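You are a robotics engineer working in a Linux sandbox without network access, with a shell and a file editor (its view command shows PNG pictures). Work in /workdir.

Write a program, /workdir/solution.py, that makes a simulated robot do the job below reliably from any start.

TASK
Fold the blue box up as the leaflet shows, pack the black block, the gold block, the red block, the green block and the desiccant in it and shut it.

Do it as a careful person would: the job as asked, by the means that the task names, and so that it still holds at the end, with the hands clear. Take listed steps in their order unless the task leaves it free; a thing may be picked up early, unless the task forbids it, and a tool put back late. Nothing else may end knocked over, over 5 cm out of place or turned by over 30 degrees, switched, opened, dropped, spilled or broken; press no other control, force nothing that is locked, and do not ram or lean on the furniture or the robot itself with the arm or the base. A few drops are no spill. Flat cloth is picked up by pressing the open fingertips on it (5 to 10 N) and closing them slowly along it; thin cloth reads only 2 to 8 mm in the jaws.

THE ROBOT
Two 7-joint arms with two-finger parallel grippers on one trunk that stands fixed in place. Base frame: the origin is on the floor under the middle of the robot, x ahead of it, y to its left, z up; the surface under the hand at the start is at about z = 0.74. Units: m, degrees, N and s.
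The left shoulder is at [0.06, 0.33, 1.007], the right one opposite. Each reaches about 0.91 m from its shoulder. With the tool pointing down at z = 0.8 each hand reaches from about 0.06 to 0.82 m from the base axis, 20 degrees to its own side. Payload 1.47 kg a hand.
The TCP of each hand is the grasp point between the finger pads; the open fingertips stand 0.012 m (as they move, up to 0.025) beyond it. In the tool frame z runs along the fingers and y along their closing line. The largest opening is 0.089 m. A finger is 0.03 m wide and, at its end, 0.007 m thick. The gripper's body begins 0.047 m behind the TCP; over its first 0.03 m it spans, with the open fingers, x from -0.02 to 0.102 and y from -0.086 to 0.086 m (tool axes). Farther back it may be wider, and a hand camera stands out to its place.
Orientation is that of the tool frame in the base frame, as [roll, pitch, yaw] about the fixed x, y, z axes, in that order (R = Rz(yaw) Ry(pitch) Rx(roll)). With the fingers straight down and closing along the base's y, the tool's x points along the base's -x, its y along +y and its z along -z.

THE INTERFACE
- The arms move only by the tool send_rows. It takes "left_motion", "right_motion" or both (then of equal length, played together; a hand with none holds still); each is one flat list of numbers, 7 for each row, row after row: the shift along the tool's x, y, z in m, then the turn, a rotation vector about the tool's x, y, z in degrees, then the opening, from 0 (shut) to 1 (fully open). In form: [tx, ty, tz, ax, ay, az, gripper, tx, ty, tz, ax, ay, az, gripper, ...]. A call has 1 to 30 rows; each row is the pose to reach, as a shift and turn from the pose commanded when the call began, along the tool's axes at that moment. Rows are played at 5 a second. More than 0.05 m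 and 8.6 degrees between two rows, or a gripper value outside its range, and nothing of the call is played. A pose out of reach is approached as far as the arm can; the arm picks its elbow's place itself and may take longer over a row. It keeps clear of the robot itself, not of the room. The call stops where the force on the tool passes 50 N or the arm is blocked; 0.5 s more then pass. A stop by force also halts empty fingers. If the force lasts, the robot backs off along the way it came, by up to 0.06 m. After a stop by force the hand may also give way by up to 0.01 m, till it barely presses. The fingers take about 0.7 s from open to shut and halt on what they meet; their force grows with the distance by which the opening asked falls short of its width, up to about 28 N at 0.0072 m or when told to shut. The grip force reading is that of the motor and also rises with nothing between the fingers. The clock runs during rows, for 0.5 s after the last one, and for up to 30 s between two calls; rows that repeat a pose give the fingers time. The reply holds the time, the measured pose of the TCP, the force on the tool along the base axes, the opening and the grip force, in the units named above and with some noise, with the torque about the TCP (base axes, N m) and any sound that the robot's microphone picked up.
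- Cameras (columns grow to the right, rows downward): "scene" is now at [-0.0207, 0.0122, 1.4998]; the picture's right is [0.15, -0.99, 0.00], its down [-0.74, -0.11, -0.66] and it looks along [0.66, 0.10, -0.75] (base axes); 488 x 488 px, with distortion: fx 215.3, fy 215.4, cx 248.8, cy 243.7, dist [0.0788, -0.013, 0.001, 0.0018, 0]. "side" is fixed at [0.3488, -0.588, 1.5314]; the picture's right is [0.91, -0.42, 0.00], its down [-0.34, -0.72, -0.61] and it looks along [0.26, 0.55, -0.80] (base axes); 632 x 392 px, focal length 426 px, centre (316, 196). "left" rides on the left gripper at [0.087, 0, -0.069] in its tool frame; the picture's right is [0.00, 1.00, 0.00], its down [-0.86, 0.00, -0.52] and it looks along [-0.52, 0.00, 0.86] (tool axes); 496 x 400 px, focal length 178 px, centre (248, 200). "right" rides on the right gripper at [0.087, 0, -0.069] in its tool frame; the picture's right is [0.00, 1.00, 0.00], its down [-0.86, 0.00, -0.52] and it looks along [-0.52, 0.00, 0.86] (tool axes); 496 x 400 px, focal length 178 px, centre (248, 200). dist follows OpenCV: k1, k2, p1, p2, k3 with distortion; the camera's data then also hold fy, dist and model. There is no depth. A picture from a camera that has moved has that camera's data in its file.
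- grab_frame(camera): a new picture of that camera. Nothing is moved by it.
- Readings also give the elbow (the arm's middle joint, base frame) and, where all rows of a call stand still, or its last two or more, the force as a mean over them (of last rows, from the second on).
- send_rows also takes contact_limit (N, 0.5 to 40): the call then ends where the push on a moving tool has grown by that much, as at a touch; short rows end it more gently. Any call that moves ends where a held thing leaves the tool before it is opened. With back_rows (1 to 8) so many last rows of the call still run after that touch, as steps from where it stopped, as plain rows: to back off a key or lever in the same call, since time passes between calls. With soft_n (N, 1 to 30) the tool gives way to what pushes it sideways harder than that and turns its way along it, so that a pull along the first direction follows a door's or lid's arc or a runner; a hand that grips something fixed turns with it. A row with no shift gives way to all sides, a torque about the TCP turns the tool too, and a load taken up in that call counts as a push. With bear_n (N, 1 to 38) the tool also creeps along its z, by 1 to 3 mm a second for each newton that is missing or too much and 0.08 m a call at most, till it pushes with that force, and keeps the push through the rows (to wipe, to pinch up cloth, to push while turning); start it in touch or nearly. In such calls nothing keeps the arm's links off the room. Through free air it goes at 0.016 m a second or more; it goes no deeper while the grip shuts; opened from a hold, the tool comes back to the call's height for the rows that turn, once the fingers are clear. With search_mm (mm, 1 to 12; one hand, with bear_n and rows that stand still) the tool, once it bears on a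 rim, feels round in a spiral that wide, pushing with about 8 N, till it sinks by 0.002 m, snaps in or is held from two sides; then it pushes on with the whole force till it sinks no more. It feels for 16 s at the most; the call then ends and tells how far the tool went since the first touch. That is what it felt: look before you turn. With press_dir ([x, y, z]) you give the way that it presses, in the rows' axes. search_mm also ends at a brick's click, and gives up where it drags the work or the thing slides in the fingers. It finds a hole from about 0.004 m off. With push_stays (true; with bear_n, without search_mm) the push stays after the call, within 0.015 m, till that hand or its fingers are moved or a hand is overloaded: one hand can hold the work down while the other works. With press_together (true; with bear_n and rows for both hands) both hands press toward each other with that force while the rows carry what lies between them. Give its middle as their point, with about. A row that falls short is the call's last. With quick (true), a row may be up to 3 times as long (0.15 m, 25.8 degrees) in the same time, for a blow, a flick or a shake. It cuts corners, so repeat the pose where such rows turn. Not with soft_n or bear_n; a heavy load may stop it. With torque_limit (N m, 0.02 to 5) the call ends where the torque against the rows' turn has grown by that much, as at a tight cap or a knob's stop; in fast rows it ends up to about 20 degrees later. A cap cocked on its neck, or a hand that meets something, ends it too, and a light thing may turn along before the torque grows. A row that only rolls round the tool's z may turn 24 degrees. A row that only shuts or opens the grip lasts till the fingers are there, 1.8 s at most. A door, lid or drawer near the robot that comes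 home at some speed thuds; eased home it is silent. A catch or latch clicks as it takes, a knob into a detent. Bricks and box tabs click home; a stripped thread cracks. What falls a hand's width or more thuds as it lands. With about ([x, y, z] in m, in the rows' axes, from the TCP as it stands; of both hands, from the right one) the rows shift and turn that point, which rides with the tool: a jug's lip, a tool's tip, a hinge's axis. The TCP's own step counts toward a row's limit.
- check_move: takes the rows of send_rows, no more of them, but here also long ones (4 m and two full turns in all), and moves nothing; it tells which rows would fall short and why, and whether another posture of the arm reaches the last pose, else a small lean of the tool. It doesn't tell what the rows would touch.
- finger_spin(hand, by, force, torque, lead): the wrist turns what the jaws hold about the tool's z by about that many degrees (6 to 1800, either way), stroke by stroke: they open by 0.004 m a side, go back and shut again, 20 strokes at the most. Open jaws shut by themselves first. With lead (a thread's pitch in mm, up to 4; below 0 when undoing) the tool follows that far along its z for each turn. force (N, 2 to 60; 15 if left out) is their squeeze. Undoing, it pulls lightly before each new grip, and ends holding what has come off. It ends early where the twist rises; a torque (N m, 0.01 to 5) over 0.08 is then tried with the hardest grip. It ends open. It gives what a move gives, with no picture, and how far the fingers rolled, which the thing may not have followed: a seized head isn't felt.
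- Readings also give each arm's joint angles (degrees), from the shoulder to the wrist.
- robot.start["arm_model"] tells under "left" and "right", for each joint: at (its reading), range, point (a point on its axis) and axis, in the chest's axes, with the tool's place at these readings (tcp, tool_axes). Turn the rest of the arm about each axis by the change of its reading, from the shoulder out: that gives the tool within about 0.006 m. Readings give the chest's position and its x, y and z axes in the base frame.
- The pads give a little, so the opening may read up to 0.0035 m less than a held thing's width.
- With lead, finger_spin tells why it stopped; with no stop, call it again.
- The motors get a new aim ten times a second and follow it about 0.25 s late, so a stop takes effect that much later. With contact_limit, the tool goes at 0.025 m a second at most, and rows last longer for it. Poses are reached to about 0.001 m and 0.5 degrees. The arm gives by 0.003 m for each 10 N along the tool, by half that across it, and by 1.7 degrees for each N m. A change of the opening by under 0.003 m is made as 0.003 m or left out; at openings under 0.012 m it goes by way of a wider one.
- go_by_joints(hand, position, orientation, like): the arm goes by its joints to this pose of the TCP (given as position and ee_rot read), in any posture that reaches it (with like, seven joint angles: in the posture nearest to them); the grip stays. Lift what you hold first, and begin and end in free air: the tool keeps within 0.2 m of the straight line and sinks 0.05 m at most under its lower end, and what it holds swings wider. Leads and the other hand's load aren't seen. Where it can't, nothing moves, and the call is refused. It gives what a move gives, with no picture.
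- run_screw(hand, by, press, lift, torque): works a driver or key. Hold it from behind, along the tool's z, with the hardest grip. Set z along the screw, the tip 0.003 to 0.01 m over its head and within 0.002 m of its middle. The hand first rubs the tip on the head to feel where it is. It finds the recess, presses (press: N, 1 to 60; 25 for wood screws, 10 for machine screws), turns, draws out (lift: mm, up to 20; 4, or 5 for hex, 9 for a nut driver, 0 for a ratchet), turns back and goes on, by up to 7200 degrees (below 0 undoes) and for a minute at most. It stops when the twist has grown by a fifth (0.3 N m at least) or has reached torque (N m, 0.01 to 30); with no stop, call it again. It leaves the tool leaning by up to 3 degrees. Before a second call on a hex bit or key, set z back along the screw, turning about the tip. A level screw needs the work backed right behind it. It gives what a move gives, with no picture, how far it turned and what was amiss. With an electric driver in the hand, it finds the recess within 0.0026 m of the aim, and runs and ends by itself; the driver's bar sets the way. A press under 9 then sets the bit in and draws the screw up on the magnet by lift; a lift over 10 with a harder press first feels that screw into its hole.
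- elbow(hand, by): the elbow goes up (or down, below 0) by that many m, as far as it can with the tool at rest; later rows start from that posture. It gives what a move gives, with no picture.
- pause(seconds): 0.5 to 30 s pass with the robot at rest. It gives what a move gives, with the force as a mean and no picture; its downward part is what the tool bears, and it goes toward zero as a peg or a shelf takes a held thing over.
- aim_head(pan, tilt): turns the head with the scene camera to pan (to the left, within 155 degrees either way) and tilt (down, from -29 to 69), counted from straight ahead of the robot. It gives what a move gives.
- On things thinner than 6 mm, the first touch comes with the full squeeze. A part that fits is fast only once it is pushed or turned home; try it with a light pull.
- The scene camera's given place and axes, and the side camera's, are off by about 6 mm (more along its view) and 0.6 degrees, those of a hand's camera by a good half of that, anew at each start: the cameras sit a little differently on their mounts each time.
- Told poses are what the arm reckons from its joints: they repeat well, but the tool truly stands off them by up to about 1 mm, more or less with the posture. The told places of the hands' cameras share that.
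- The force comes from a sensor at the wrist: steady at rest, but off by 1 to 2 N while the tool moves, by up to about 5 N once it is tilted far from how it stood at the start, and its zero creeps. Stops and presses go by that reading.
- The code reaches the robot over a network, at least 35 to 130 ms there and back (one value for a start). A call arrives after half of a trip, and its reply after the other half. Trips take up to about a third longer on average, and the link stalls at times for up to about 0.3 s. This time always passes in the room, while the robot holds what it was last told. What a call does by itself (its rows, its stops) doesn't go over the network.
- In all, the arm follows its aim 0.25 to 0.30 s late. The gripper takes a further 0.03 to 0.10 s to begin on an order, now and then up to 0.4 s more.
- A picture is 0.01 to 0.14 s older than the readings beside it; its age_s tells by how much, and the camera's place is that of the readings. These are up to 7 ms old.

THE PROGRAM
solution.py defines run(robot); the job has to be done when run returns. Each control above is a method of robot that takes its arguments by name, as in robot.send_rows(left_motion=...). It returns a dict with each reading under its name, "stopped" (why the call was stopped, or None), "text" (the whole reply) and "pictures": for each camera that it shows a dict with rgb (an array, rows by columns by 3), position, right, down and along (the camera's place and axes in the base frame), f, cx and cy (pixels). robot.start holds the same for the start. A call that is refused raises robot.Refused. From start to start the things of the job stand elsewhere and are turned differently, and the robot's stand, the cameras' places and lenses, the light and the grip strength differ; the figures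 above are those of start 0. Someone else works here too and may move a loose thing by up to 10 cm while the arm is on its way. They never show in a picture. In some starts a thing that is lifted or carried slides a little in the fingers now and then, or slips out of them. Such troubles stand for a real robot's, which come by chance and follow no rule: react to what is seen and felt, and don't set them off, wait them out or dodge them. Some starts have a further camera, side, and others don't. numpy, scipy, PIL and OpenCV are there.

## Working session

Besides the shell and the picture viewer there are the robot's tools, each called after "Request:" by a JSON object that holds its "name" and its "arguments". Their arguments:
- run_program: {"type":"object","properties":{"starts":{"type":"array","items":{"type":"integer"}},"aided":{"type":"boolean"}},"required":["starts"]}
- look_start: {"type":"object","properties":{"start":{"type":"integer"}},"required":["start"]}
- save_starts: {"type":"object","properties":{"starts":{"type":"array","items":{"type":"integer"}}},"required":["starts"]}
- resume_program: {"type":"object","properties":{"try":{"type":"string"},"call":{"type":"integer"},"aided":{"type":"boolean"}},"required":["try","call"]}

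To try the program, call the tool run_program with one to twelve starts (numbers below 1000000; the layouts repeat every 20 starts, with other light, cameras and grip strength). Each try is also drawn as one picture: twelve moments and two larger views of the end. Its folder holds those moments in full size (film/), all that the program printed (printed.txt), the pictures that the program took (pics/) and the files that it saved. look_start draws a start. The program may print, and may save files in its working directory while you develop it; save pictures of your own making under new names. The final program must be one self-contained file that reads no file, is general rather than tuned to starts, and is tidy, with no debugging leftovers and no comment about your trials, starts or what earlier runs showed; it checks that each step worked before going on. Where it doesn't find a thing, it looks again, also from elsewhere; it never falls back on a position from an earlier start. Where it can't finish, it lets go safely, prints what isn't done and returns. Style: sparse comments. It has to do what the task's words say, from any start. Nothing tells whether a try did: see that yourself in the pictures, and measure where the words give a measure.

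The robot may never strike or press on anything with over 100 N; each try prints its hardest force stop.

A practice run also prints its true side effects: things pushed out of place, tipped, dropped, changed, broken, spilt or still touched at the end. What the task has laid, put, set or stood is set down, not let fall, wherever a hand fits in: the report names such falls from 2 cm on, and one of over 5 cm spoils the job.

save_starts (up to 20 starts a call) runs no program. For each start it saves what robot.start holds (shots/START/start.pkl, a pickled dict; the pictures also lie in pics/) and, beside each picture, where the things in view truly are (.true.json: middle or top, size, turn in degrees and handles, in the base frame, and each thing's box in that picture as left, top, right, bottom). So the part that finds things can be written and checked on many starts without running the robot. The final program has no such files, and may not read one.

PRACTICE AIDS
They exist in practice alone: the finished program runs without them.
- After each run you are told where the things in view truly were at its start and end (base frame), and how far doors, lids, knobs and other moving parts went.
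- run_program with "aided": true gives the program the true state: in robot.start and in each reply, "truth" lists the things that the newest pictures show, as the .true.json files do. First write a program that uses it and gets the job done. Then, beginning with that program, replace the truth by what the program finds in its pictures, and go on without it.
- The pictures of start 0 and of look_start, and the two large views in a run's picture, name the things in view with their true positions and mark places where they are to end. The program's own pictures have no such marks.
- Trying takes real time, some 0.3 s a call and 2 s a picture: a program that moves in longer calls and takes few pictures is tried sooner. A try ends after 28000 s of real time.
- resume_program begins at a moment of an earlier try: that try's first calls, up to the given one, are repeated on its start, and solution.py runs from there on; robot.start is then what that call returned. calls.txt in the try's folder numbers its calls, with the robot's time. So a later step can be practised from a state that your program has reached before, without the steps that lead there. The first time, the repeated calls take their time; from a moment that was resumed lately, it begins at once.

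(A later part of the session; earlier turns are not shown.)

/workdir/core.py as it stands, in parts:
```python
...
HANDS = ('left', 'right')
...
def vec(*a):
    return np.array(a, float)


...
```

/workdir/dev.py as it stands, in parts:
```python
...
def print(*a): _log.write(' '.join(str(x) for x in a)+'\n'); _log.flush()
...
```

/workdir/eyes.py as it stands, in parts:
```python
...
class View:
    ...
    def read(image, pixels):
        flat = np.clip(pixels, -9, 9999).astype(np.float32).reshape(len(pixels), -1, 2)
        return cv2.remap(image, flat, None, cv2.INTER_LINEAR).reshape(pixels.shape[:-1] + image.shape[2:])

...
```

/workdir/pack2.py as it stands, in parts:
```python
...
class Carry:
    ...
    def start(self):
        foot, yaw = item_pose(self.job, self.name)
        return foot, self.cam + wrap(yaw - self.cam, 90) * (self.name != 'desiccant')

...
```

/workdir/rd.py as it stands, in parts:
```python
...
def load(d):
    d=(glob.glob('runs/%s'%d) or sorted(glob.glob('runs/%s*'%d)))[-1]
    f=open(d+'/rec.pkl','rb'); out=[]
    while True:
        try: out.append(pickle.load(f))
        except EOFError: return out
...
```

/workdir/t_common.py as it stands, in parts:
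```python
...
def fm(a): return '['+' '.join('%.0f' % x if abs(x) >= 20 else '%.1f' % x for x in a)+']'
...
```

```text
truly, at the start (base frame, m): blue box middle [0.521, -0.017, 0.741], turned 147.0 degrees; black block middle [0.739, 0.1, 0.758], turned -96.0 degrees; blue box inside top [0.52, -0.019, 0.743], turned 147.0 degrees; gold block middle [0.771, 0.278, 0.758], turned -31.0 degrees; red block middle [0.743, 0.029, 0.758], turned -79.0 degrees; green block middle [0.738, -0.087, 0.758], turned -122.0 degrees; desiccant middle [0.691, -0.18, 0.754], turned 65.0 degrees; blue box left back ear middle [0.549, -0.168, 0.741], turned to 0.0 degrees (shut 90.0, open 0.0); blue box left lid wing middle [0.481, -0.255, 0.741], turned to 0.0 degrees (shut 90.0, open 0.0); blue box left side middle [0.61, -0.075, 0.741], turned to -0.0 degrees (shut 90.0, open 0.0); green air plug middle [0.627, -0.446, 0.747], turned 90.0 degrees; blue box back wall middle [0.46, -0.111, 0.741], turned to -0.0 degrees (shut 90.0, open 0.0); blue box lid middle [0.403, -0.199, 0.741], turned to -0.0 degrees (shut 90.0, open 0.0); blue box right front ear middle [0.494, 0.135, 0.741], turned to -0.0 degrees (shut 90.0, open 0.0); green air line middle [0.506, -0.47, 0.743]; green air plug middle [0.627, -0.494, 0.747], turned 90.0 degrees
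truly, at the end (base frame, m): blue box middle [0.51, -0.023, 0.741], turned 178.0 degrees; black block middle [0.552, 0.006, 0.761], turned -92.0 degrees; blue box inside top [0.51, -0.025, 0.743], turned 178.0 degrees; gold block middle [0.551, -0.063, 0.761], turned -92.0 degrees; red block middle [0.506, 0.009, 0.761], turned -92.0 degrees; green block middle [0.504, -0.06, 0.761], turned -2.0 degrees; desiccant middle [0.461, -0.023, 0.757], turned 65.0 degrees; blue box wall top middle [0.514, 0.06, 0.791], turned to 90.0 degrees (shut 90.0, open 0.0); blue box front wall middle [0.514, 0.064, 0.766], turned to 89.4 degrees (shut 90.0, open 0.0); blue box lid flap middle [0.513, 0.053, 0.767], turned to 89.8 degrees (shut 90.0, open 0.0); blue box inner wall middle [0.514, 0.057, 0.766], turned to 89.2 degrees (shut 90.0, open 0.0); blue box right front ear middle [0.461, 0.062, 0.766], turned to 89.6 degrees (shut 90.0, open 0.0); blue box left front ear middle [0.566, 0.058, 0.766], turned to 89.6 degrees (shut 90.0, open 0.0); blue box lid middle [0.51, -0.027, 0.789], turned to 90.5 degrees (shut 90.0, open 0.0); blue box back wall middle [0.507, -0.109, 0.766], turned to 90.6 degrees (shut 90.0, open 0.0); blue box left back ear middle [0.561, -0.106, 0.766], turned to 93.7 degrees (shut 90.0, open 0.0)
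truly, parts that move: blue box left back ear turns from 90 (shut) to 0 (open) degrees: 0 at the start, -40 to 164.1 on the way, 93.7 at the end; blue box left lid wing turns from 90 (shut) to 0 (open) degrees: 0 at the start, 0 to 99.9 on the way, 87.8 at the end; blue box left side turns from 90 (shut) to 0 (open) degrees: -0 at the start, -0 to 149.8 on the way, 89.7 at the end; blue box back wall turns from 90 (shut) to 0 (open) degrees: -0 at the start, -0.1 to 90.6 on the way, 90.6 at the end; blue box lid turns from 90 (shut) to 0 (open) degrees: -0 at the start, -0.2 to 90.5 on the way, 90.5 at the end; blue box right front ear turns from 90 (shut) to 0 (open) degrees: -0 at the start, -27.9 to 141.4 on the way, 89.6 at the end; blue box lid flap turns from 90 (shut) to 0 (open) degrees: 0 at the start, -4.8 to 152.8 on the way, 89.8 at the end; blue box wall top turns from 90 (shut) to 0 (open) degrees: -0 at the start, -0 to 96.7 on the way, 90 at the end
The box is folded, packed and shut.

start 83399: the program ran to its end; ended at 860 s after 554 calls; force stops 0; side effects: none; picture: runs/063_start83399/film.png
truly, at the start (base frame, m): blue box middle [0.526, 0.065, 0.741], turned 168.0 degrees; black block middle [0.716, 0.178, 0.758], turned -58.0 degrees; blue box inside top [0.526, 0.063, 0.743], turned 168.0 degrees; gold block middle [0.713, -0.179, 0.758], turned 1.0 degrees; red block middle [0.789, 0.192, 0.758], turned 79.0 degrees; green block middle [0.74, -0.052, 0.758], turned -108.0 degrees; desiccant middle [0.632, -0.298, 0.754], turned 92.0 degrees; blue box lid middle [0.481, -0.148, 0.741], turned to 0.0 degrees (shut 90.0, open 0.0); blue box lid flap middle [0.46, -0.247, 0.741], turned to 0.0 degrees (shut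 90.0, open 0.0); blue box right lid wing middle [0.387, -0.131, 0.741], turned to 0.0 degrees (shut 90.0, open 0.0); blue box left lid wing middle [0.575, -0.171, 0.741], turned to 0.0 degrees (shut 90.0, open 0.0); blue box back wall middle [0.503, -0.044, 0.741], turned to -0.0 degrees (shut 90.0, open 0.0); blue box right back ear middle [0.4, -0.022, 0.741], turned to 0.0 degrees (shut 90.0, open 0.0); blue box left back ear middle [0.607, -0.065, 0.741], turned to 0.0 degrees (shut 90.0, open 0.0); folded orange shirt middle [0.575, 0.488, 0.769], turned -89.0 degrees; blue box right side middle [0.422, 0.087, 0.741], turned to 0.0 degrees (shut 90.0, open 0.0)
truly, at the end (base frame, m): blue box middle [0.498, 0.035, 0.741], turned -180.0 degrees; black block middle [0.54, 0.065, 0.761], turned -90.0 degrees; blue box inside top [0.498, 0.033, 0.743], turned -180.0 degrees; gold block middle [0.54, -0.003, 0.761], turned 0.0 degrees; red block middle [0.494, 0.064, 0.761], turned 90.0 degrees; green block middle [0.494, -0.005, 0.761], turned -90.0 degrees; desiccant middle [0.448, 0.029, 0.757], turned 115.0 degrees; blue box wall top middle [0.497, 0.118, 0.79], turned to 90.5 degrees (shut 90.0, open 0.0); blue box front wall middle [0.497, 0.121, 0.766], turned to 89.4 degrees (shut 90.0, open 0.0); blue box inner wall middle [0.497, 0.114, 0.766], turned to 88.6 degrees (shut 90.0, open 0.0); blue box lid flap middle [0.497, 0.111, 0.767], turned to 89.6 degrees (shut 90.0, open 0.0); blue box left front ear middle [0.55, 0.118, 0.766], turned to 89.6 degrees (shut 90.0, open 0.0); blue box lid middle [0.498, 0.03, 0.789], turned to 90.7 degrees (shut 90.0, open 0.0); blue box back wall middle [0.498, -0.052, 0.766], turned to 90.6 degrees (shut 90.0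, open 0.0); blue box right back ear middle [0.444, -0.047, 0.766], turned to 93.8 degrees (shut 90.0, open 0.0); blue box left back ear middle [0.553, -0.047, 0.766], turned to 92.1 degrees (shut 90.0, open 0.0)
truly, parts that move: blue box lid turns from 90 (shut) to 0 (open) degrees: 0 at the start, -0.3 to 90.7 on the way, 90.7 at the end; blue box lid flap turns from 90 (shut) to 0 (open) degrees: 0 at the start, -5.7 to 150.2 on the way, 89.6 at the end; blue box right lid wing turns from 90 (shut) to 0 (open) degrees: 0 at the start, 0 to 96.7 on the way, 87.8 at the end; blue box left lid wing turns from 90 (shut) to 0 (open) degrees: 0 at the start, -0.2 to 95.8 on the way, 87.8 at the end; blue box back wall turns from 90 (shut) to 0 (open) degrees: -0 at the start, -0 to 90.6 on the way, 90.6 at the end; blue box right back ear turns from 90 (shut) to 0 (open) degrees: 0 at the start, -27.9 to 164.6 on the way, 93.8 at the end; blue box left back ear turns from 90 (shut) to 0 (open) degrees: 0 at the start, -47.4 to 161.5 on the way, 92.1 at the end; blue box right side turns from 90 (shut) to 0 (open) degrees: 0 at the start, -0.1 to 146.2 on the way, 89.2 at the end
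The box is folded, packed and shut.

start 274462: the program ran to its end; ended at 847 s after 550 calls; force stops 0; side effects: none; picture: runs/063_start274462/film.png
truly, at the start (base frame, m): blue box middle [0.479, -0.141, 0.741], turned 179.0 degrees; black block middle [0.626, 0.098, 0.758], turned 106.0 degrees; blue box inside top [0.479, -0.143, 0.743], turned 179.0 degrees; gold block middle [0.653, 0.012, 0.758], turned 106.0 degrees; red block middle [0.689, -0.064, 0.758], turned -86.0 degrees; green block middle [0.659, -0.206, 0.758], turned -115.0 degrees; desiccant middle [0.738, -0.33, 0.754], turned 6.0 degrees; blue box lid middle [0.475, -0.358, 0.741], turned to 0.0 degrees (shut 90.0, open 0.0); blue box right lid wing middle [0.379, -0.36, 0.741], turned to 0.0 degrees (shut 90.0, open 0.0); blue box back wall middle [0.477, -0.252, 0.741], turned to -0.0 degrees (shut 90.0, open 0.0); blue box right back ear middle [0.371, -0.25, 0.741], turned to 0.0 degrees (shut 90.0, open 0.0); blue box lid flap middle [0.474, -0.46, 0.741], turned to 0.0 degrees (shut 90.0, open 0.0); blue box left lid wing middle [0.571, -0.363, 0.741], turned to 0.0 degrees (shut 90.0, open 0.0); blue box inner wall middle [0.482, 0.025, 0.741], turned to 0.0 degrees (shut 90.0, open 0.0); blue box left back ear middle [0.583, -0.254, 0.741], turned to 0.0 degrees (shut 90.0, open 0.0); blue box wall top middle [0.482, -0.002, 0.741], turned to -0.0 degrees (shut 90.0, open 0.0)
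truly, at the end (base frame, m): blue box middle [0.48, -0.146, 0.741], turned 178.0 degrees; black block middle [0.521, -0.119, 0.761], turned 88.0 degrees; blue box inside top [0.48, -0.148, 0.743], turned 178.0 degrees; gold block middle [0.521, -0.186, 0.761], turned 88.0 degrees; red block middle [0.477, -0.116, 0.761], turned -92.0 degrees; green block middle [0.477, -0.186, 0.761], turned 179.0 degrees; desiccant middle [0.43, -0.148, 0.757], turned 6.0 degrees; blue box wall top middle [0.482, -0.063, 0.79], turned to 90.9 degrees (shut 90.0, open 0.0); blue box front wall middle [0.483, -0.059, 0.766], turned to 89.4 degrees (shut 90.0, open 0.0); blue box inner wall middle [0.482, -0.067, 0.766], turned to 88.3 degrees (shut 90.0, open 0.0); blue box lid flap middle [0.482, -0.07, 0.766], turned to 89.4 degrees (shut 90.0, open 0.0); blue box left front ear middle [0.535, -0.064, 0.766], turned to 89.6 degrees (shut 90.0, open 0.0); blue box right front ear middle [0.43, -0.061, 0.766], turned to 89.6 degrees (shut 90.0, open 0.0); blue box lid middle [0.48, -0.151, 0.788], turned to 90.9 degrees (shut 90.0, open 0.0); blue box back wall middle [0.478, -0.233, 0.766], turned to 90.6 degrees (shut 90.0, open 0.0); blue box right back ear middle [0.424, -0.227, 0.766], turned to 91.6 degrees (shut 90.0, open 0.0)
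truly, parts that move: blue box lid turns from 90 (shut) to 0 (open) degrees: 0 at the start, -0.3 to 90.9 on the way, 90.9 at the end; blue box right lid wing turns from 90 (shut) to 0 (open) degrees: 0 at the start, 0 to 100 on the way, 87.8 at the end; blue box back wall turns from 90 (shut) to 0 (open) degrees: -0 at the start, -0 to 90.6 on the way, 90.6 at the end; blue box right back ear turns from 90 (shut) to 0 (open) degrees: 0 at the start, -27.9 to 160.7 on the way, 91.6 at the end; blue box lid flap turns from 90 (shut) to 0 (open) degrees: 0 at the start, -4.4 to 151 on the way, 89.4 at the end; blue box left lid wing turns from 90 (shut) to 0 (open) degrees: 0 at the start, 0 to 94 on the way, 87.8 at the end; blue box inner wall turns from 90 (shut) to 0 (open) degrees: 0 at the start, -9.9 to 108.8 on the way, 88.3 at the end; blue box left back ear turns from 90 (shut) to 0 (open) degrees: 0 at the start, -44.7 to 164 on the way, 92.9 at the end
The box is folded, packed and shut.

start 991505: the program ran to its end; ended at 906 s after 554 calls; force stops 0; side effects: none; picture: runs/063_start991505/film.png
truly, at the start (base frame, m): blue box middle [0.476, 0.2, 0.741], turned 166.0 degrees; black block middle [0.64, 0.052, 0.758], turned 158.0 degrees; blue box inside top [0.476, 0.198, 0.743], turned 166.0 degrees; gold block middle [0.628, 0.136, 0.758], turned -95.0 degrees; red block middle [0.659, 0.326, 0.758], turned 67.0 degrees; green block middle [0.644, -0.015, 0.758], turned -90.0 degrees; desiccant middle [0.615, -0.116, 0.754], turned 23.0 degrees; blue box lid flap middle [0.401, -0.11, 0.741], turned to 0.0 degrees (shut 90.0, open 0.0); blue box left lid wing middle [0.518, -0.037, 0.741], turned to 0.0 degrees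 (shut 90.0, open 0.0); blue box lid middle [0.425, -0.011, 0.741], turned to 0.0 degrees (shut 90.0, open 0.0); blue box right lid wing middle [0.331, 0.008, 0.741], turned to 0.0 degrees (shut 90.0, open 0.0); blue box back wall middle [0.45, 0.092, 0.741], turned to -0.0 degrees (shut 90.0, open 0.0); blue box left back ear middle [0.553, 0.068, 0.741], turned to 0.0 degrees (shut 90.0, open 0.0); blue box right side middle [0.373, 0.225, 0.741], turned to 0.0 degrees (shut 90.0, open 0.0); blue box right front ear middle [0.399, 0.334, 0.741], turned to -0.0 degrees (shut 90.0, open 0.0); blue box front wall middle [0.502, 0.308, 0.741], turned to -0.0 degrees (shut 90.0, open 0.0)
truly, at the end (base frame, m): blue box middle [0.433, 0.144, 0.741], turned -179.0 degrees; black block middle [0.475, 0.175, 0.761], turned 91.0 degrees; blue box inside top [0.434, 0.142, 0.743], turned -179.0 degrees; gold block middle [0.478, 0.106, 0.761], turned -89.0 degrees; red block middle [0.429, 0.176, 0.761], turned 92.0 degrees; green block middle [0.43, 0.106, 0.761], turned -179.0 degrees; desiccant middle [0.385, 0.141, 0.757], turned 23.0 degrees; blue box wall top middle [0.432, 0.227, 0.791], turned to 89.0 degrees (shut 90.0, open 0.0); blue box front wall middle [0.432, 0.231, 0.766], turned to 89.4 degrees (shut 90.0, open 0.0); blue box lid flap middle [0.432, 0.22, 0.768], turned to 90.0 degrees (shut 90.0, open 0.0); blue box inner wall middle [0.432, 0.223, 0.766], turned to 90.1 degrees (shut 90.0, open 0.0); blue box right front ear middle [0.38, 0.226, 0.766], turned to 89.6 degrees (shut 90.0, open 0.0); blue box left front ear middle [0.485, 0.228, 0.766], turned to 89.6 degrees (shut 90.0, open 0.0); blue box lid middle [0.434, 0.139, 0.789], turned to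 90.4 degrees (shut 90.0, open 0.0); blue box back wall middle [0.435, 0.057, 0.766], turned to 90.6 degrees (shut 90.0, open 0.0); blue box left back ear middle [0.489, 0.063, 0.766], turned to 93.6 degrees (shut 90.0, open 0.0)
truly, parts that move: blue box lid flap turns from 90 (shut) to 0 (open) degrees: 0 at the start, -6.3 to 151.8 on the way, 90 at the end; blue box left lid wing turns from 90 (shut) to 0 (open) degrees: 0 at the start, -0.2 to 93.2 on the way, 87.8 at the end; blue box lid turns from 90 (shut) to 0 (open) degrees: 0 at the start, -0.2 to 90.4 on the way, 90.4 at the end; blue box right lid wing turns from 90 (shut) to 0 (open) degrees: 0 at the start, -0.1 to 94.6 on the way, 87.7 at the end; blue box back wall turns from 90 (shut) to 0 (open) degrees: -0 at the start, -0.1 to 90.6 on the way, 90.6 at the end; blue box left back ear turns from 90 (shut) to 0 (open) degrees: 0 at the start, -45.8 to 164.4 on the way, 93.6 at the end; blue box right side turns from 90 (shut) to 0 (open) degrees: 0 at the start, 0 to 145.4 on the way, 89.1 at the end; blue box right front ear turns from 90 (shut) to 0 (open) degrees: -0 at the start, -25.5 to 140.1 on the way, 89.6 at the end
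The box is folded, packed and shut.

start 12861: the program ran to its end; ended at 880 s after 538 calls; force stops 0; side effects: none; picture: runs/063_start12861/film.png
truly, at the start (base frame, m): blue box middle [0.372, 0.157, 0.741], turned 178.0 degrees; black block middle [0.628, 0.39, 0.758], turned -79.0 degrees; blue box inside top [0.372, 0.156, 0.743], turned 178.0 degrees; gold block middle [0.587, 0.058, 0.758], turned -169.0 degrees; red block middle [0.538, 0.341, 0.758], turned -128.0 degrees; green block middle [0.584, -0.02, 0.758], turned -177.0 degrees; desiccant middle [0.578, -0.097, 0.754], turned -42.0 degrees; blue box lid middle [0.365, -0.06, 0.741], turned to 0.0 degrees (shut 90.0, open 0.0); blue box inner wall middle [0.378, 0.324, 0.741], turned to 0.0 degrees (shut 90.0, open 0.0); blue box wall top middle [0.377, 0.296, 0.741], turned to -0.0 degrees (shut 90.0, open 0.0); blue box left lid wing middle [0.46, -0.066, 0.741], turned to 0.0 degrees (shut 90.0, open 0.0); blue box back wall middle [0.368, 0.046, 0.741], turned to -0.0 degrees (shut 90.0, open 0.0); blue box left front ear middle [0.482, 0.266, 0.741], turned to -0.0 degrees (shut 90.0, open 0.0); blue box front wall middle [0.376, 0.269, 0.741], turned to -0.0 degrees (shut 90.0, open 0.0); blue box left back ear middle [0.474, 0.043, 0.741], turned to 0.0 degrees (shut 90.0, open 0.0); blue box right lid wing middle [0.268, -0.06, 0.741], turned to 0.0 degrees (shut 90.0, open 0.0)
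truly, at the end (base frame, m): blue box middle [0.378, 0.158, 0.741], turned 177.0 degrees; black block middle [0.421, 0.186, 0.761], turned -93.0 degrees; blue box inside top [0.378, 0.156, 0.743], turned 177.0 degrees; gold block middle [0.417, 0.118, 0.761], turned 177.0 degrees; red block middle [0.376, 0.188, 0.761], turned -93.0 degrees; green block middle [0.374, 0.12, 0.761], turned -93.0 degrees; desiccant middle [0.33, 0.157, 0.757], turned -42.0 degrees; blue box lid flap middle [0.382, 0.222, 0.857], turned to 88.6 degrees (shut 90.0, open 0.0); blue box lid middle [0.377, 0.142, 0.832], turned to 58.5 degrees (shut 90.0, open 0.0); blue box right lid wing middle [0.3, 0.159, 0.818], turned to 87.2 degrees (shut 90.0, open 0.0); blue box wall top middle [0.383, 0.241, 0.79], turned to 91.4 degrees (shut 90.0, open 0.0); blue box left lid wing middle [0.456, 0.15, 0.818], turned to 87.5 degrees (shut 90.0, open 0.0); blue box right front ear middle [0.33, 0.244, 0.766], turned to 89.6 degrees (shut 90.0, open 0.0); blue box front wall middle [0.383, 0.244, 0.766], turned to 89.4 degrees (shut 90.0, open 0.0); blue box inner wall middle [0.383, 0.237, 0.766], turned to 87.8 degrees (shut 90.0, open 0.0); blue box right back ear middle [0.319, 0.079, 0.766], turned to 91.7 degrees (shut 90.0, open 0.0)
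truly, parts that move: blue box lid turns from 90 (shut) to 0 (open) degrees: 0 at the start, -0.3 to 58.5 on the way, 58.5 at the end; blue box inner wall turns from 90 (shut) to 0 (open) degrees: 0 at the start, -9.2 to 108.5 on the way, 87.8 at the end; blue box wall top turns from 90 (shut) to 0 (open) degrees: -0 at the start, -0 to 97.3 on the way, 91.4 at the end; blue box left lid wing turns from 90 (shut) to 0 (open) degrees: 0 at the start, 0 to 90.7 on the way, 87.5 at the end; blue box back wall turns from 90 (shut) to 0 (open) degrees: -0 at the start, -0 to 87 on the way, 86.5 at the end; blue box left front ear turns from 90 (shut) to 0 (open) degrees: -0 at the start, -32.4 to 144.9 on the way, 89.6 at the end; blue box front wall turns from 90 (shut) to 0 (open) degrees: -0 at the start, -0.1 to 90 on the way, 89.4 at the end; blue box left back ear turns from 90 (shut) to 0 (open) degrees: 0 at the start, -32.4 to 163.7 on the way, 93.5 at the end
turning the lid over: a hand fell short of its aim
Gave up: the box is not in sight. Not done: shutting the box

start 455733: the program ran to its end; ended at 922 s after 578 calls; force stops 0; side effects: none; picture: runs/063_start455733/film.png
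truly, at the start (base frame, m): blue box middle [0.434, -0.059, 0.741], turned -164.0 degrees; black block middle [0.633, 0.175, 0.758], turned -179.0 degrees; blue box inside top [0.434, -0.061, 0.743], turned -164.0 degrees; gold block middle [0.629, 0.089, 0.758], turned -76.0 degrees; red block middle [0.636, -0.021, 0.758], turned 20.0 degrees; green block middle [0.633, -0.107, 0.758], turned -109.0 degrees; desiccant middle [0.642, -0.295, 0.754], turned 115.0 degrees; blue box left front ear middle [0.504, 0.079, 0.741], turned to -0.0 degrees (shut 90.0, open 0.0); blue box inner wall middle [0.387, 0.101, 0.741], turned to 0.0 degrees (shut 90.0, open 0.0); blue box wall top middle [0.394, 0.074, 0.741], turned to 0.0 degrees (shut 90.0, open 0.0); blue box front wall middle [0.402, 0.048, 0.741], turned to -0.0 degrees (shut 90.0, open 0.0); blue box left side middle [0.535, -0.029, 0.741], turned to 0.0 degrees (shut 90.0, open 0.0); blue box right lid wing middle [0.403, -0.298, 0.741], turned to 0.0 degrees (shut 90.0, open 0.0); blue box right back ear middle [0.363, -0.195, 0.741], turned to 0.0 degrees (shut 90.0, open 0.0); folded orange shirt middle [0.475, 0.488, 0.769], turned -89.0 degrees; blue box lid middle [0.495, -0.268, 0.741], turned to 0.0 degrees (shut 90.0, open 0.0)
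truly, at the end (base frame, m): blue box middle [0.437, -0.063, 0.741], turned 179.0 degrees; black block middle [0.48, -0.033, 0.761], turned 179.0 degrees; blue box inside top [0.437, -0.065, 0.743], turned 179.0 degrees; gold block middle [0.48, -0.101, 0.761], turned -91.0 degrees; red block middle [0.431, -0.032, 0.761], turned -1.0 degrees; green block middle [0.431, -0.101, 0.761], turned 179.0 degrees; desiccant middle [0.386, -0.065, 0.757], turned 113.0 degrees; blue box wall top middle [0.439, 0.02, 0.79], turned to 91.8 degrees (shut 90.0, open 0.0); blue box front wall middle [0.439, 0.024, 0.766], turned to 89.4 degrees (shut 90.0, open 0.0); blue box inner wall middle [0.439, 0.017, 0.766], turned to 87.4 degrees (shut 90.0, open 0.0); blue box lid flap middle [0.439, 0.013, 0.766], turned to 89.5 degrees (shut 90.0, open 0.0); blue box right front ear middle [0.386, 0.021, 0.766], turned to 89.6 degrees (shut 90.0, open 0.0); blue box left front ear middle [0.491, 0.019, 0.766], turned to 89.6 degrees (shut 90.0, open 0.0); blue box lid middle [0.437, -0.068, 0.788], turned to 90.8 degrees (shut 90.0, open 0.0); blue box back wall middle [0.435, -0.149, 0.766], turned to 90.6 degrees (shut 90.0, open 0.0); blue box left back ear middle [0.489, -0.146, 0.766], turned to 93.7 degrees (shut 90.0, open 0.0)
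truly, parts that move: blue box left front ear turns from 90 (shut) to 0 (open) degrees: -0 at the start, -48.3 to 138.5 on the way, 89.6 at the end; blue box inner wall turns from 90 (shut) to 0 (open) degrees: 0 at the start, -9.6 to 109.1 on the way, 87.4 at the end; blue box wall top turns from 90 (shut) to 0 (open) degrees: 0 at the start, 0 to 96.6 on the way, 91.8 at the end; blue box front wall turns from 90 (shut) to 0 (open) degrees: -0 at the start, -0.1 to 90.6 on the way, 89.4 at the end; blue box left side turns from 90 (shut) to 0 (open) degrees: 0 at the start, 0 to 152 on the way, 89.8 at the end; blue box right lid wing turns from 90 (shut) to 0 (open) degrees: 0 at the start, -0.2 to 91.8 on the way, 87.8 at the end; blue box right back ear turns from 90 (shut) to 0 (open) degrees: 0 at the start, -26.4 to 162.8 on the way, 93.1 at the end; blue box lid turns from 90 (shut) to 0 (open) degrees: 0 at the start, -0.2 to 90.8 on the way, 90.8 at the end
The box is folded, packed and shut.
```

```bash
cd /workdir; tail -48 runs/063_start12861/calls.txt | tr '\n' ';'; ls runs/063_start12861/pics | tail -24 | tr '\n' ' '; grep -n "STEP turning" -A14 runs/060_start41/log.txt | cut -c1-200;  grep -n "STEP turning" -A14 runs/061_start1/log.txt | cut -c1-200
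```

```text
491 786.5 s send_rows;492 788.4 s send_rows;493 788.6 s grab_frame;494 788.7 s grab_frame;495 791.8 s send_rows;496 792.8 s send_rows;497 793.9 s send_rows;498 795.0 s send_rows;499 796.0 s send_rows;500 798.1 s send_rows;501 799.3 s send_rows;502 800.4 s send_rows;503 804.5 s send_rows;504 804.6 s grab_frame;505 804.7 s grab_frame;506 805.8 s send_rows;507 807.8 s send_rows;508 809.2 s go_by_joints;509 814.8 s send_rows;510 817.6 s send_rows;511 817.8 s grab_frame;512 817.9 s grab_frame;513 820.4 s send_rows;514 823.7 s send_rows;515 827.5 s send_rows;516 831.0 s send_rows;517 833.3 s send_rows;518 837.0 s send_rows;519 838.5 s send_rows;520 840.2 s send_rows;521 841.0 s send_rows;522 843.8 s send_rows;523 843.9 s grab_frame;524 844.1 s grab_frame;525 848.8 s send_rows;526 854.2 s send_rows;527 855.3 s send_rows;528 855.4 s grab_frame;529 855.6 s grab_frame;530 860.3 s send_rows;531 864.0 s send_rows;532 864.1 s grab_frame;533 864.2 s grab_frame;534 868.9 s send_rows;535 872.3 s send_rows;536 872.5 s grab_frame;537 872.6 s grab_frame;538 879.9 s send_rows;558_left.json 558_left.png 559_right.json 559_right.png 565_left.json 565_left.png 566_right.json 566_right.png 578_left.json 578_left.png 579_right.json 579_right.png 583_left.json 583_left.png 584_right.json 584_right.png 587_left.json 587_left.png 588_right.json 588_right.png 591_left.json 591_left.png 592_right.json 592_right.png 154:765.8 STEP turning the lid over call 501 real 1506 cpu 31
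155-770.3 unwind left [23 -26 -13.5] [-3.0 9.8 -0.3 111 -0.1 59 -6.6]
156-778.4  box [380 158 -3.5] 0.72 
157-783.8   squeeze l[-91 -231 37] F[-4.5 0.0 0.7] w0 r[91 -229 38] F[5.3 -0.5 0.0] w0
158-787.6   a70 l[-91 -118 144] F[-3.1 0.7 -0.3] w0 r[91 -118 145] F[4.5 -1.2 0.4] w0
159-791.0   a110 l[-91 -25 134] F[-2.8 0.1 -0.7] w0 r[91 -24 135] F[3.2 -0.8 0.8] w0
160-793.2   a135 l[-90 8.9 103] F[-2.8 -0.6 0.4] w0 r[91 9.5 103] F[2.8 -1.0 0.0] w0
161-797.0   a156 l[-90 25 66] F[-2.3 -0.4 0.3] w0 r[91 26 67] F[2.7 -1.2 0.4] w0
162-803.8  box [381 160 -3.7] 0.62  BW=89/ lid=61/ FW=88/ NW=88/
163-803.8 STEP shutting the lid call 520 real 1588 cpu 35
164-814.4 unwind left [84 -61 -60] [-7.7 9.7 4.5 111 -0.8 59 -93]
165-818.0  box [381 157 -3.7] 0.88  BW=93/ lid=57/
166-824.3   a158 l[0.6 85 81] F[0.2 0.1 -0.2] w0 r[0.3 23 99] F[0.0 -0.3 0.4] w0
167-825.7   a160 l[0.7 77 72] F[0.0 0.9 -0.5] w0 r[0.6 24 95] F[0.1 -0.8 1.9] w0
168-827.1   a164 l[1.2 78 62] F[0.1 1.4 -1.0] w0 r[0.1 26 88] F[0.4 -0.9 2.9] w0
219:1010.7 STEP turning the lid over call 624 real 1568 cpu 53
220-1015.5 unwind left [20 -20 -10.4] [-3.1 9.9 -0.2 111 0.0 59 -4.4]
221-1023.6  box [411 155 -0.2] 0.52 [0.1 -1.2 0.8]
222-1029.2   squeeze l[-91 -226 51] F[-5.8 -0.1 -1.3] w0 r[92 -224 54] F[4.9 0.8 0.9] w0 BW=8 lid=4 flap=88 FW=88 NW=98
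223-1033.1   a70 l[-90 -119 146] F[-3.8 0.6 0.1] w0 r[91 -118 146] F[3.7 -0.8 -0.9] w0 BW=57 lid=12 flap=88 FW=93 NW=98
224-1036.6   a110 l[-89 -26 136] F[-3.4 0.6 0.8] w0 r[92 -25 136] F[3.0 -0.8 0.9] w0 BW=85 lid=22 flap=88 FW=93 NW=97
225-1038.9   a135 l[-90 8.6 104] F[-2.8 -1.2 -0.2] w0 r[91 8.7 105] F[2.6 -1.4 0.3] w0 lid=38 flap=88 FW=94 NW=95
226-1041.2   a156 l[-90 25 67] F[-2.6 -0.1 0.1] w0 r[91 26 68] F[2.7 -1.0 0.5] w0 lid=58 flap=88 FW=94 NW=94
227-1049.1  box [412 156 -0.6] 0.61 [0.7 0.1 0.4] BW=91/ lid=57/57 flap=92/88 FW=88/87 NW=88/88
228-1049.1 STEP shutting the lid call 643 real 1630 cpu 57
229-1059.3 unwind left [83 -50 -62] [-7.6 9.7 4.6 111 -1.0 59 -93]
230-1063.0  box [412 154 -0.7] 0.90 [0.7 -2.0 0.3] flap=92/88
231-1071.6   a158 l[0.0 84 81] F[-0.1 0.1 0.3] w0 r[0.4 22 99] F[-0.3 -0.4 0.7] w0 lid=66 flap=89 FW=87 NW=87
232-1073.0   a160 l[0.1 77 72] F[0.4 0.7 -0.1] w0 r[0.4 24 96] F[-0.2 -1.0 2.4] w0 lid=67 flap=103 FW=87 NW=87
233-1074.5   a164 l[0.1 79 61] F[0.3 0.9 -0.5] w0 r[0.5 26 88] F[-0.2 -0.1 2.3] w0 lid=72 flap=105 FW=87 NW=87
```

View /workdir/runs/063_start12861/film.png

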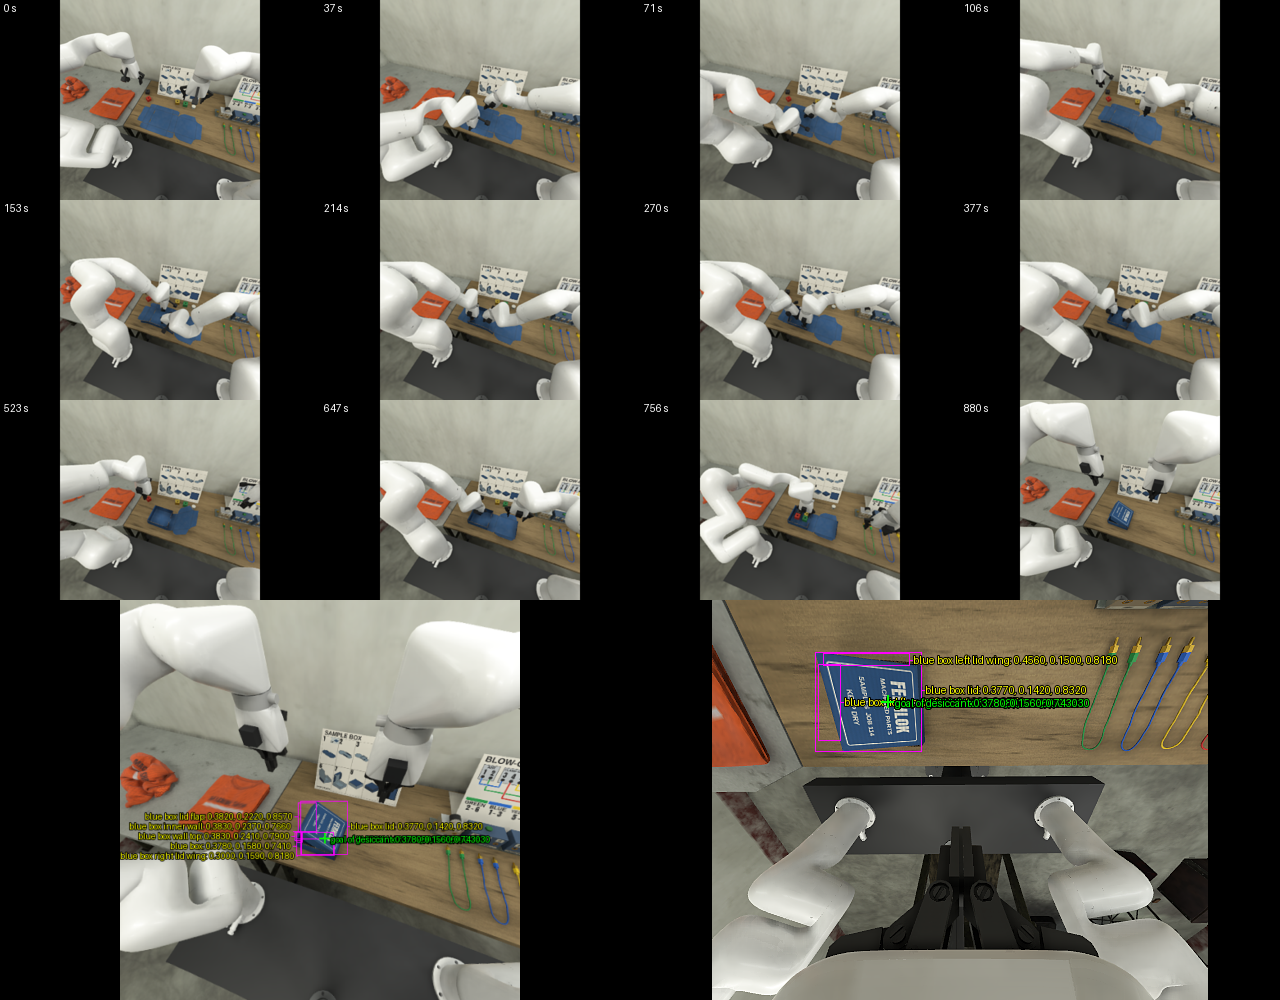

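```bash
cd /workdir && cat > solution.py <<'E'
def run(robot):
    print(robot.start['text'])
E
```

```text
(no output)
```

Request:
{"name": "resume_program", "arguments": {"try": "063_start12861", "call": 518}}

```text
start 12861: the program ran to its end; ended at 837 s after 0 calls; force stops 0; side effects: sb box right dust is still touched; sb box left dust is still touched; picture: runs/064_start12861/film.png
truly, at the start (base frame, m): blue box middle [0.372, 0.157, 0.741], turned 178.0 degrees; black block middle [0.628, 0.39, 0.758], turned -79.0 degrees; blue box inside top [0.372, 0.156, 0.743], turned 178.0 degrees; gold block middle [0.587, 0.058, 0.758], turned -169.0 degrees; red block middle [0.538, 0.341, 0.758], turned -128.0 degrees; green block middle [0.584, -0.02, 0.758], turned -177.0 degrees; desiccant middle [0.578, -0.097, 0.754], turned -42.0 degrees; blue box lid middle [0.365, -0.06, 0.741], turned to 0.0 degrees (shut 90.0, open 0.0); blue box inner wall middle [0.378, 0.324, 0.741], turned to 0.0 degrees (shut 90.0, open 0.0); blue box wall top middle [0.377, 0.296, 0.741], turned to -0.0 degrees (shut 90.0, open 0.0); blue box left lid wing middle [0.46, -0.066, 0.741], turned to 0.0 degrees (shut 90.0, open 0.0); blue box back wall middle [0.368, 0.046, 0.741], turned to -0.0 degrees (shut 90.0, open 0.0); blue box left front ear middle [0.482, 0.266, 0.741], turned to -0.0 degrees (shut 90.0, open 0.0); blue box front wall middle [0.376, 0.269, 0.741], turned to -0.0 degrees (shut 90.0, open 0.0); blue box left back ear middle [0.474, 0.043, 0.741], turned to 0.0 degrees (shut 90.0, open 0.0); blue box right lid wing middle [0.268, -0.06, 0.741], turned to 0.0 degrees (shut 90.0, open 0.0)
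truly, at the end (base frame, m): blue box middle [0.378, 0.158, 0.741], turned 177.0 degrees; black block middle [0.421, 0.186, 0.761], turned -93.0 degrees; blue box inside top [0.378, 0.156, 0.743], turned 177.0 degrees; gold block middle [0.417, 0.118, 0.761], turned 177.0 degrees; red block middle [0.376, 0.188, 0.761], turned -93.0 degrees; green block middle [0.374, 0.12, 0.761], turned -93.0 degrees; desiccant middle [0.33, 0.157, 0.757], turned -42.0 degrees; blue box left lid wing middle [0.455, 0.15, 0.818], turned to 90.6 degrees (shut 90.0, open 0.0); blue box right lid wing middle [0.302, 0.159, 0.818], turned to 94.6 degrees (shut 90.0, open 0.0); blue box left side middle [0.46, 0.153, 0.766], turned to 89.7 degrees (shut 90.0, open 0.0); blue box right side middle [0.296, 0.163, 0.766], turned to 89.3 degrees (shut 90.0, open 0.0); blue box right front ear middle [0.33, 0.244, 0.766], turned to 89.6 degrees (shut 90.0, open 0.0); blue box left front ear middle [0.435, 0.238, 0.766], turned to 89.6 degrees (shut 90.0, open 0.0); blue box lid middle [0.377, 0.142, 0.832], turned to 58.6 degrees (shut 90.0, open 0.0); blue box lid flap middle [0.382, 0.222, 0.857], turned to 88.6 degrees (shut 90.0, open 0.0); blue box wall top middle [0.383, 0.241, 0.79], turned to 91.4 degrees (shut 90.0, open 0.0)
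truly, parts that move: blue box lid turns from 90 (shut) to 0 (open) degrees: 0 at the start, -0.3 to 58.6 on the way, 58.6 at the end; blue box inner wall turns from 90 (shut) to 0 (open) degrees: 0 at the start, -9.2 to 108.5 on the way, 87.8 at the end; blue box wall top turns from 90 (shut) to 0 (open) degrees: -0 at the start, -0 to 97.3 on the way, 91.4 at the end; blue box left lid wing turns from 90 (shut) to 0 (open) degrees: 0 at the start, 0 to 90.7 on the way, 90.6 at the end; blue box back wall turns from 90 (shut) to 0 (open) degrees: -0 at the start, -0 to 87 on the way, 86.5 at the end; blue box left front ear turns from 90 (shut) to 0 (open) degrees: -0 at the start, -32.4 to 144.9 on the way, 89.6 at the end; blue box front wall turns from 90 (shut) to 0 (open) degrees: -0 at the start, -0.1 to 90 on the way, 89.4 at the end; blue box left back ear turns from 90 (shut) to 0 (open) degrees: 0 at the start, -32.4 to 163.7 on the way, 93.5 at the end
time: 837.0
left_position: [0.2846, 0.1943, 0.8287]
left_ee_rot: [-164.4, 12.5, -179.7]
left_ft_force: [-2.5, 0.1, 0.8]
left_moment: [-0.01, 0.05, -0.03]
left_width: 0.0
left_gripper_force: 23.1
left_joint angles: [65.9, -67.9, -69.1, 178.2, -74.0, 49.2, -114.4]
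left_elbow: [-0.0031, 0.5923, 1.1341]
right_position: [0.4758, 0.17, 0.8281]
right_ee_rot: [-157.7, 11.9, 1.7]
right_ft_force: [3.2, -0.7, -0.2]
right_moment: [-0.03, 0.11, 0.1]
right_width: 0.0
right_gripper_force: 22.1
right_joint angles: [30.6, 40.6, 16.8, 88.5, 18.4, 47.1, 31.6]
right_elbow: [0.2492, -0.2002, 1.1972]
left joints allow a turn about the tool's z of: [60.0, -140.0]
right joints allow a turn about the tool's z of: [160.0, -240.0]
chest position: [0.0, -0.0001, 1.007]
chest axes: [[1.0, 0.0, 0.0], [0.0, 1.0, 0.0], [0.0, 0.0, 1.0]]
head pan, tilt: [18.2, 49.5]
```

```bash
cd /workdir && cp old/063/solution.py solution.py && cat > t18.py <<'E'
from t_common import *
import re
s=pickle.load(open('shots/1/start.pkl','rb')); print(s['arm_model']['left']['range'])
sh={'left':vec(60,330,1007),'right':vec(60,-330,1007)}
def dist(h,p,rot):
    z=Rot.from_euler('xyz',rot,degrees=True).as_matrix()[:,2]; w=1000*np.array(p)-247*z-sh[h]
    return 640-np.hypot(np.linalg.norm(np.cross(w,z))-76,w@z)
print(dist('left',[0.2846, 0.1943, 0.8287],[-164.4, 12.5, -179.7]))
for d in sorted(glob.glob('runs/06[02]_*')+glob.glob('runs/059_*')+['runs/061_start1']):
    S=[(m.group(1),int(m.group(2))) for m in re.finditer(r'STEP (.*) call (\d+)',open(d+'/log.txt').read())]
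    R=[r for r in load(d[5:])]
    best=sorted(((r[h+'_joint angles'][3],h,i) for i,r in enumerate(R) if 'left_joint angles' in r for h in HANDS),reverse=True)
    q,h,i=best[0]; step=[n for n,c in S if c<=i] or ['']
    q2,h2,i2=next(b for b in best if ([n for n,c in S if c<=b[2]] or [''])[-1]!=step[-1])
    if q>150: print(d[5:],fm([R[i]['box'][k] for k in ('x','y')]),'%.0f'%q,h,step[-1],'%.0f'%dist(h,R[i][h+'_position'],R[i][h+'_ee_rot']),'| %.0f'%q2,h2,([n for n,c in S if c<=i2] or [''])[-1])
E
python3 t18.py
```

```text
[[-175.0, 175.0], [-116.0, 118.0], [-175.0, 175.0], [-3.0, 181.0], [-175.0, 175.0], [-95.0, 178.0], [-175.0, 175.0]]
522.0763512132919
059_start23 [404 51] 171 left turning the lid over 459 | 171 right bending the near wing
059_start26 [490 -81] 155 right folding the back ears 374 | 152 right bending the near wing
059_start27 [418 21] 165 right bending the near wing 445 | 160 left turning the lid over
059_start28 [424 82] 173 left turning the lid over 468 | 171 right bending the near wing
059_start30 [440 30] 164 left turning the lid over 417 | 162 right bending the near wing
059_start32 [497 26] 155 left turning the lid over 374 | 151 right bending the near wing
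059_start34 [481 52] 160 left turning the lid over 402 | 155 left folding the front ears
059_start36 [417 157] 181 left turning the lid over 508 | 174 left folding the front ears
060_start3010 [453 12.3] 160 right bending the near wing 421 | 157 left turning the lid over
060_start38 [499 -27] 152 right bending the near wing 380 | 149 right folding the back ears
060_start39 [500 27] 154 left turning the lid over 371 | 150 right bending the near wing
060_start4016 [417 134] 180 left turning the lid over 501 | 172 left folding the front ears
060_start41 [380 158] 181 left turning the lid over 540 | 180 left folding the front ears
060_start42 [487 -155] 162 right packing the desiccant 406 | 161 right folding the back ears
060_start45 [430 153] 179 left turning the lid over 498 | 172 left folding the front ears
060_start49 [502 40] 156 left turning the lid over 379 | 152 right bending the near wing
060_start51 [406 -63] 167 right folding the back ears 435 | 166 right bending the near wing
060_start53 [438 -60] 162 right folding the back ears 410 | 161 right bending the near wing
061_start1 [378 160] 180 left folding the front ears 504 | 178 left turning the lid over
062_start0 [510 -23] 152 right bending the near wing 378 | 147 left turning the lid over
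062_start12 [492 53] 158 left turning the lid over 393 | 155 right bending the near wing
062_start13 [431 -58] 162 right folding the back ears 407 | 161 right bending the near wing
062_start2 [491 -156] 162 right packing the desiccant 407 | 160 right folding the back ears
062_start5 [415 163] 174 left folding the front ears 471 | 166 left packing the desiccant
062_start6 [480 -56] 155 right bending the near wing 389 | 154 right folding the back ears
062_start9 [504 22] 153 left turning the lid over 365 | 150 right bending the near wing
```

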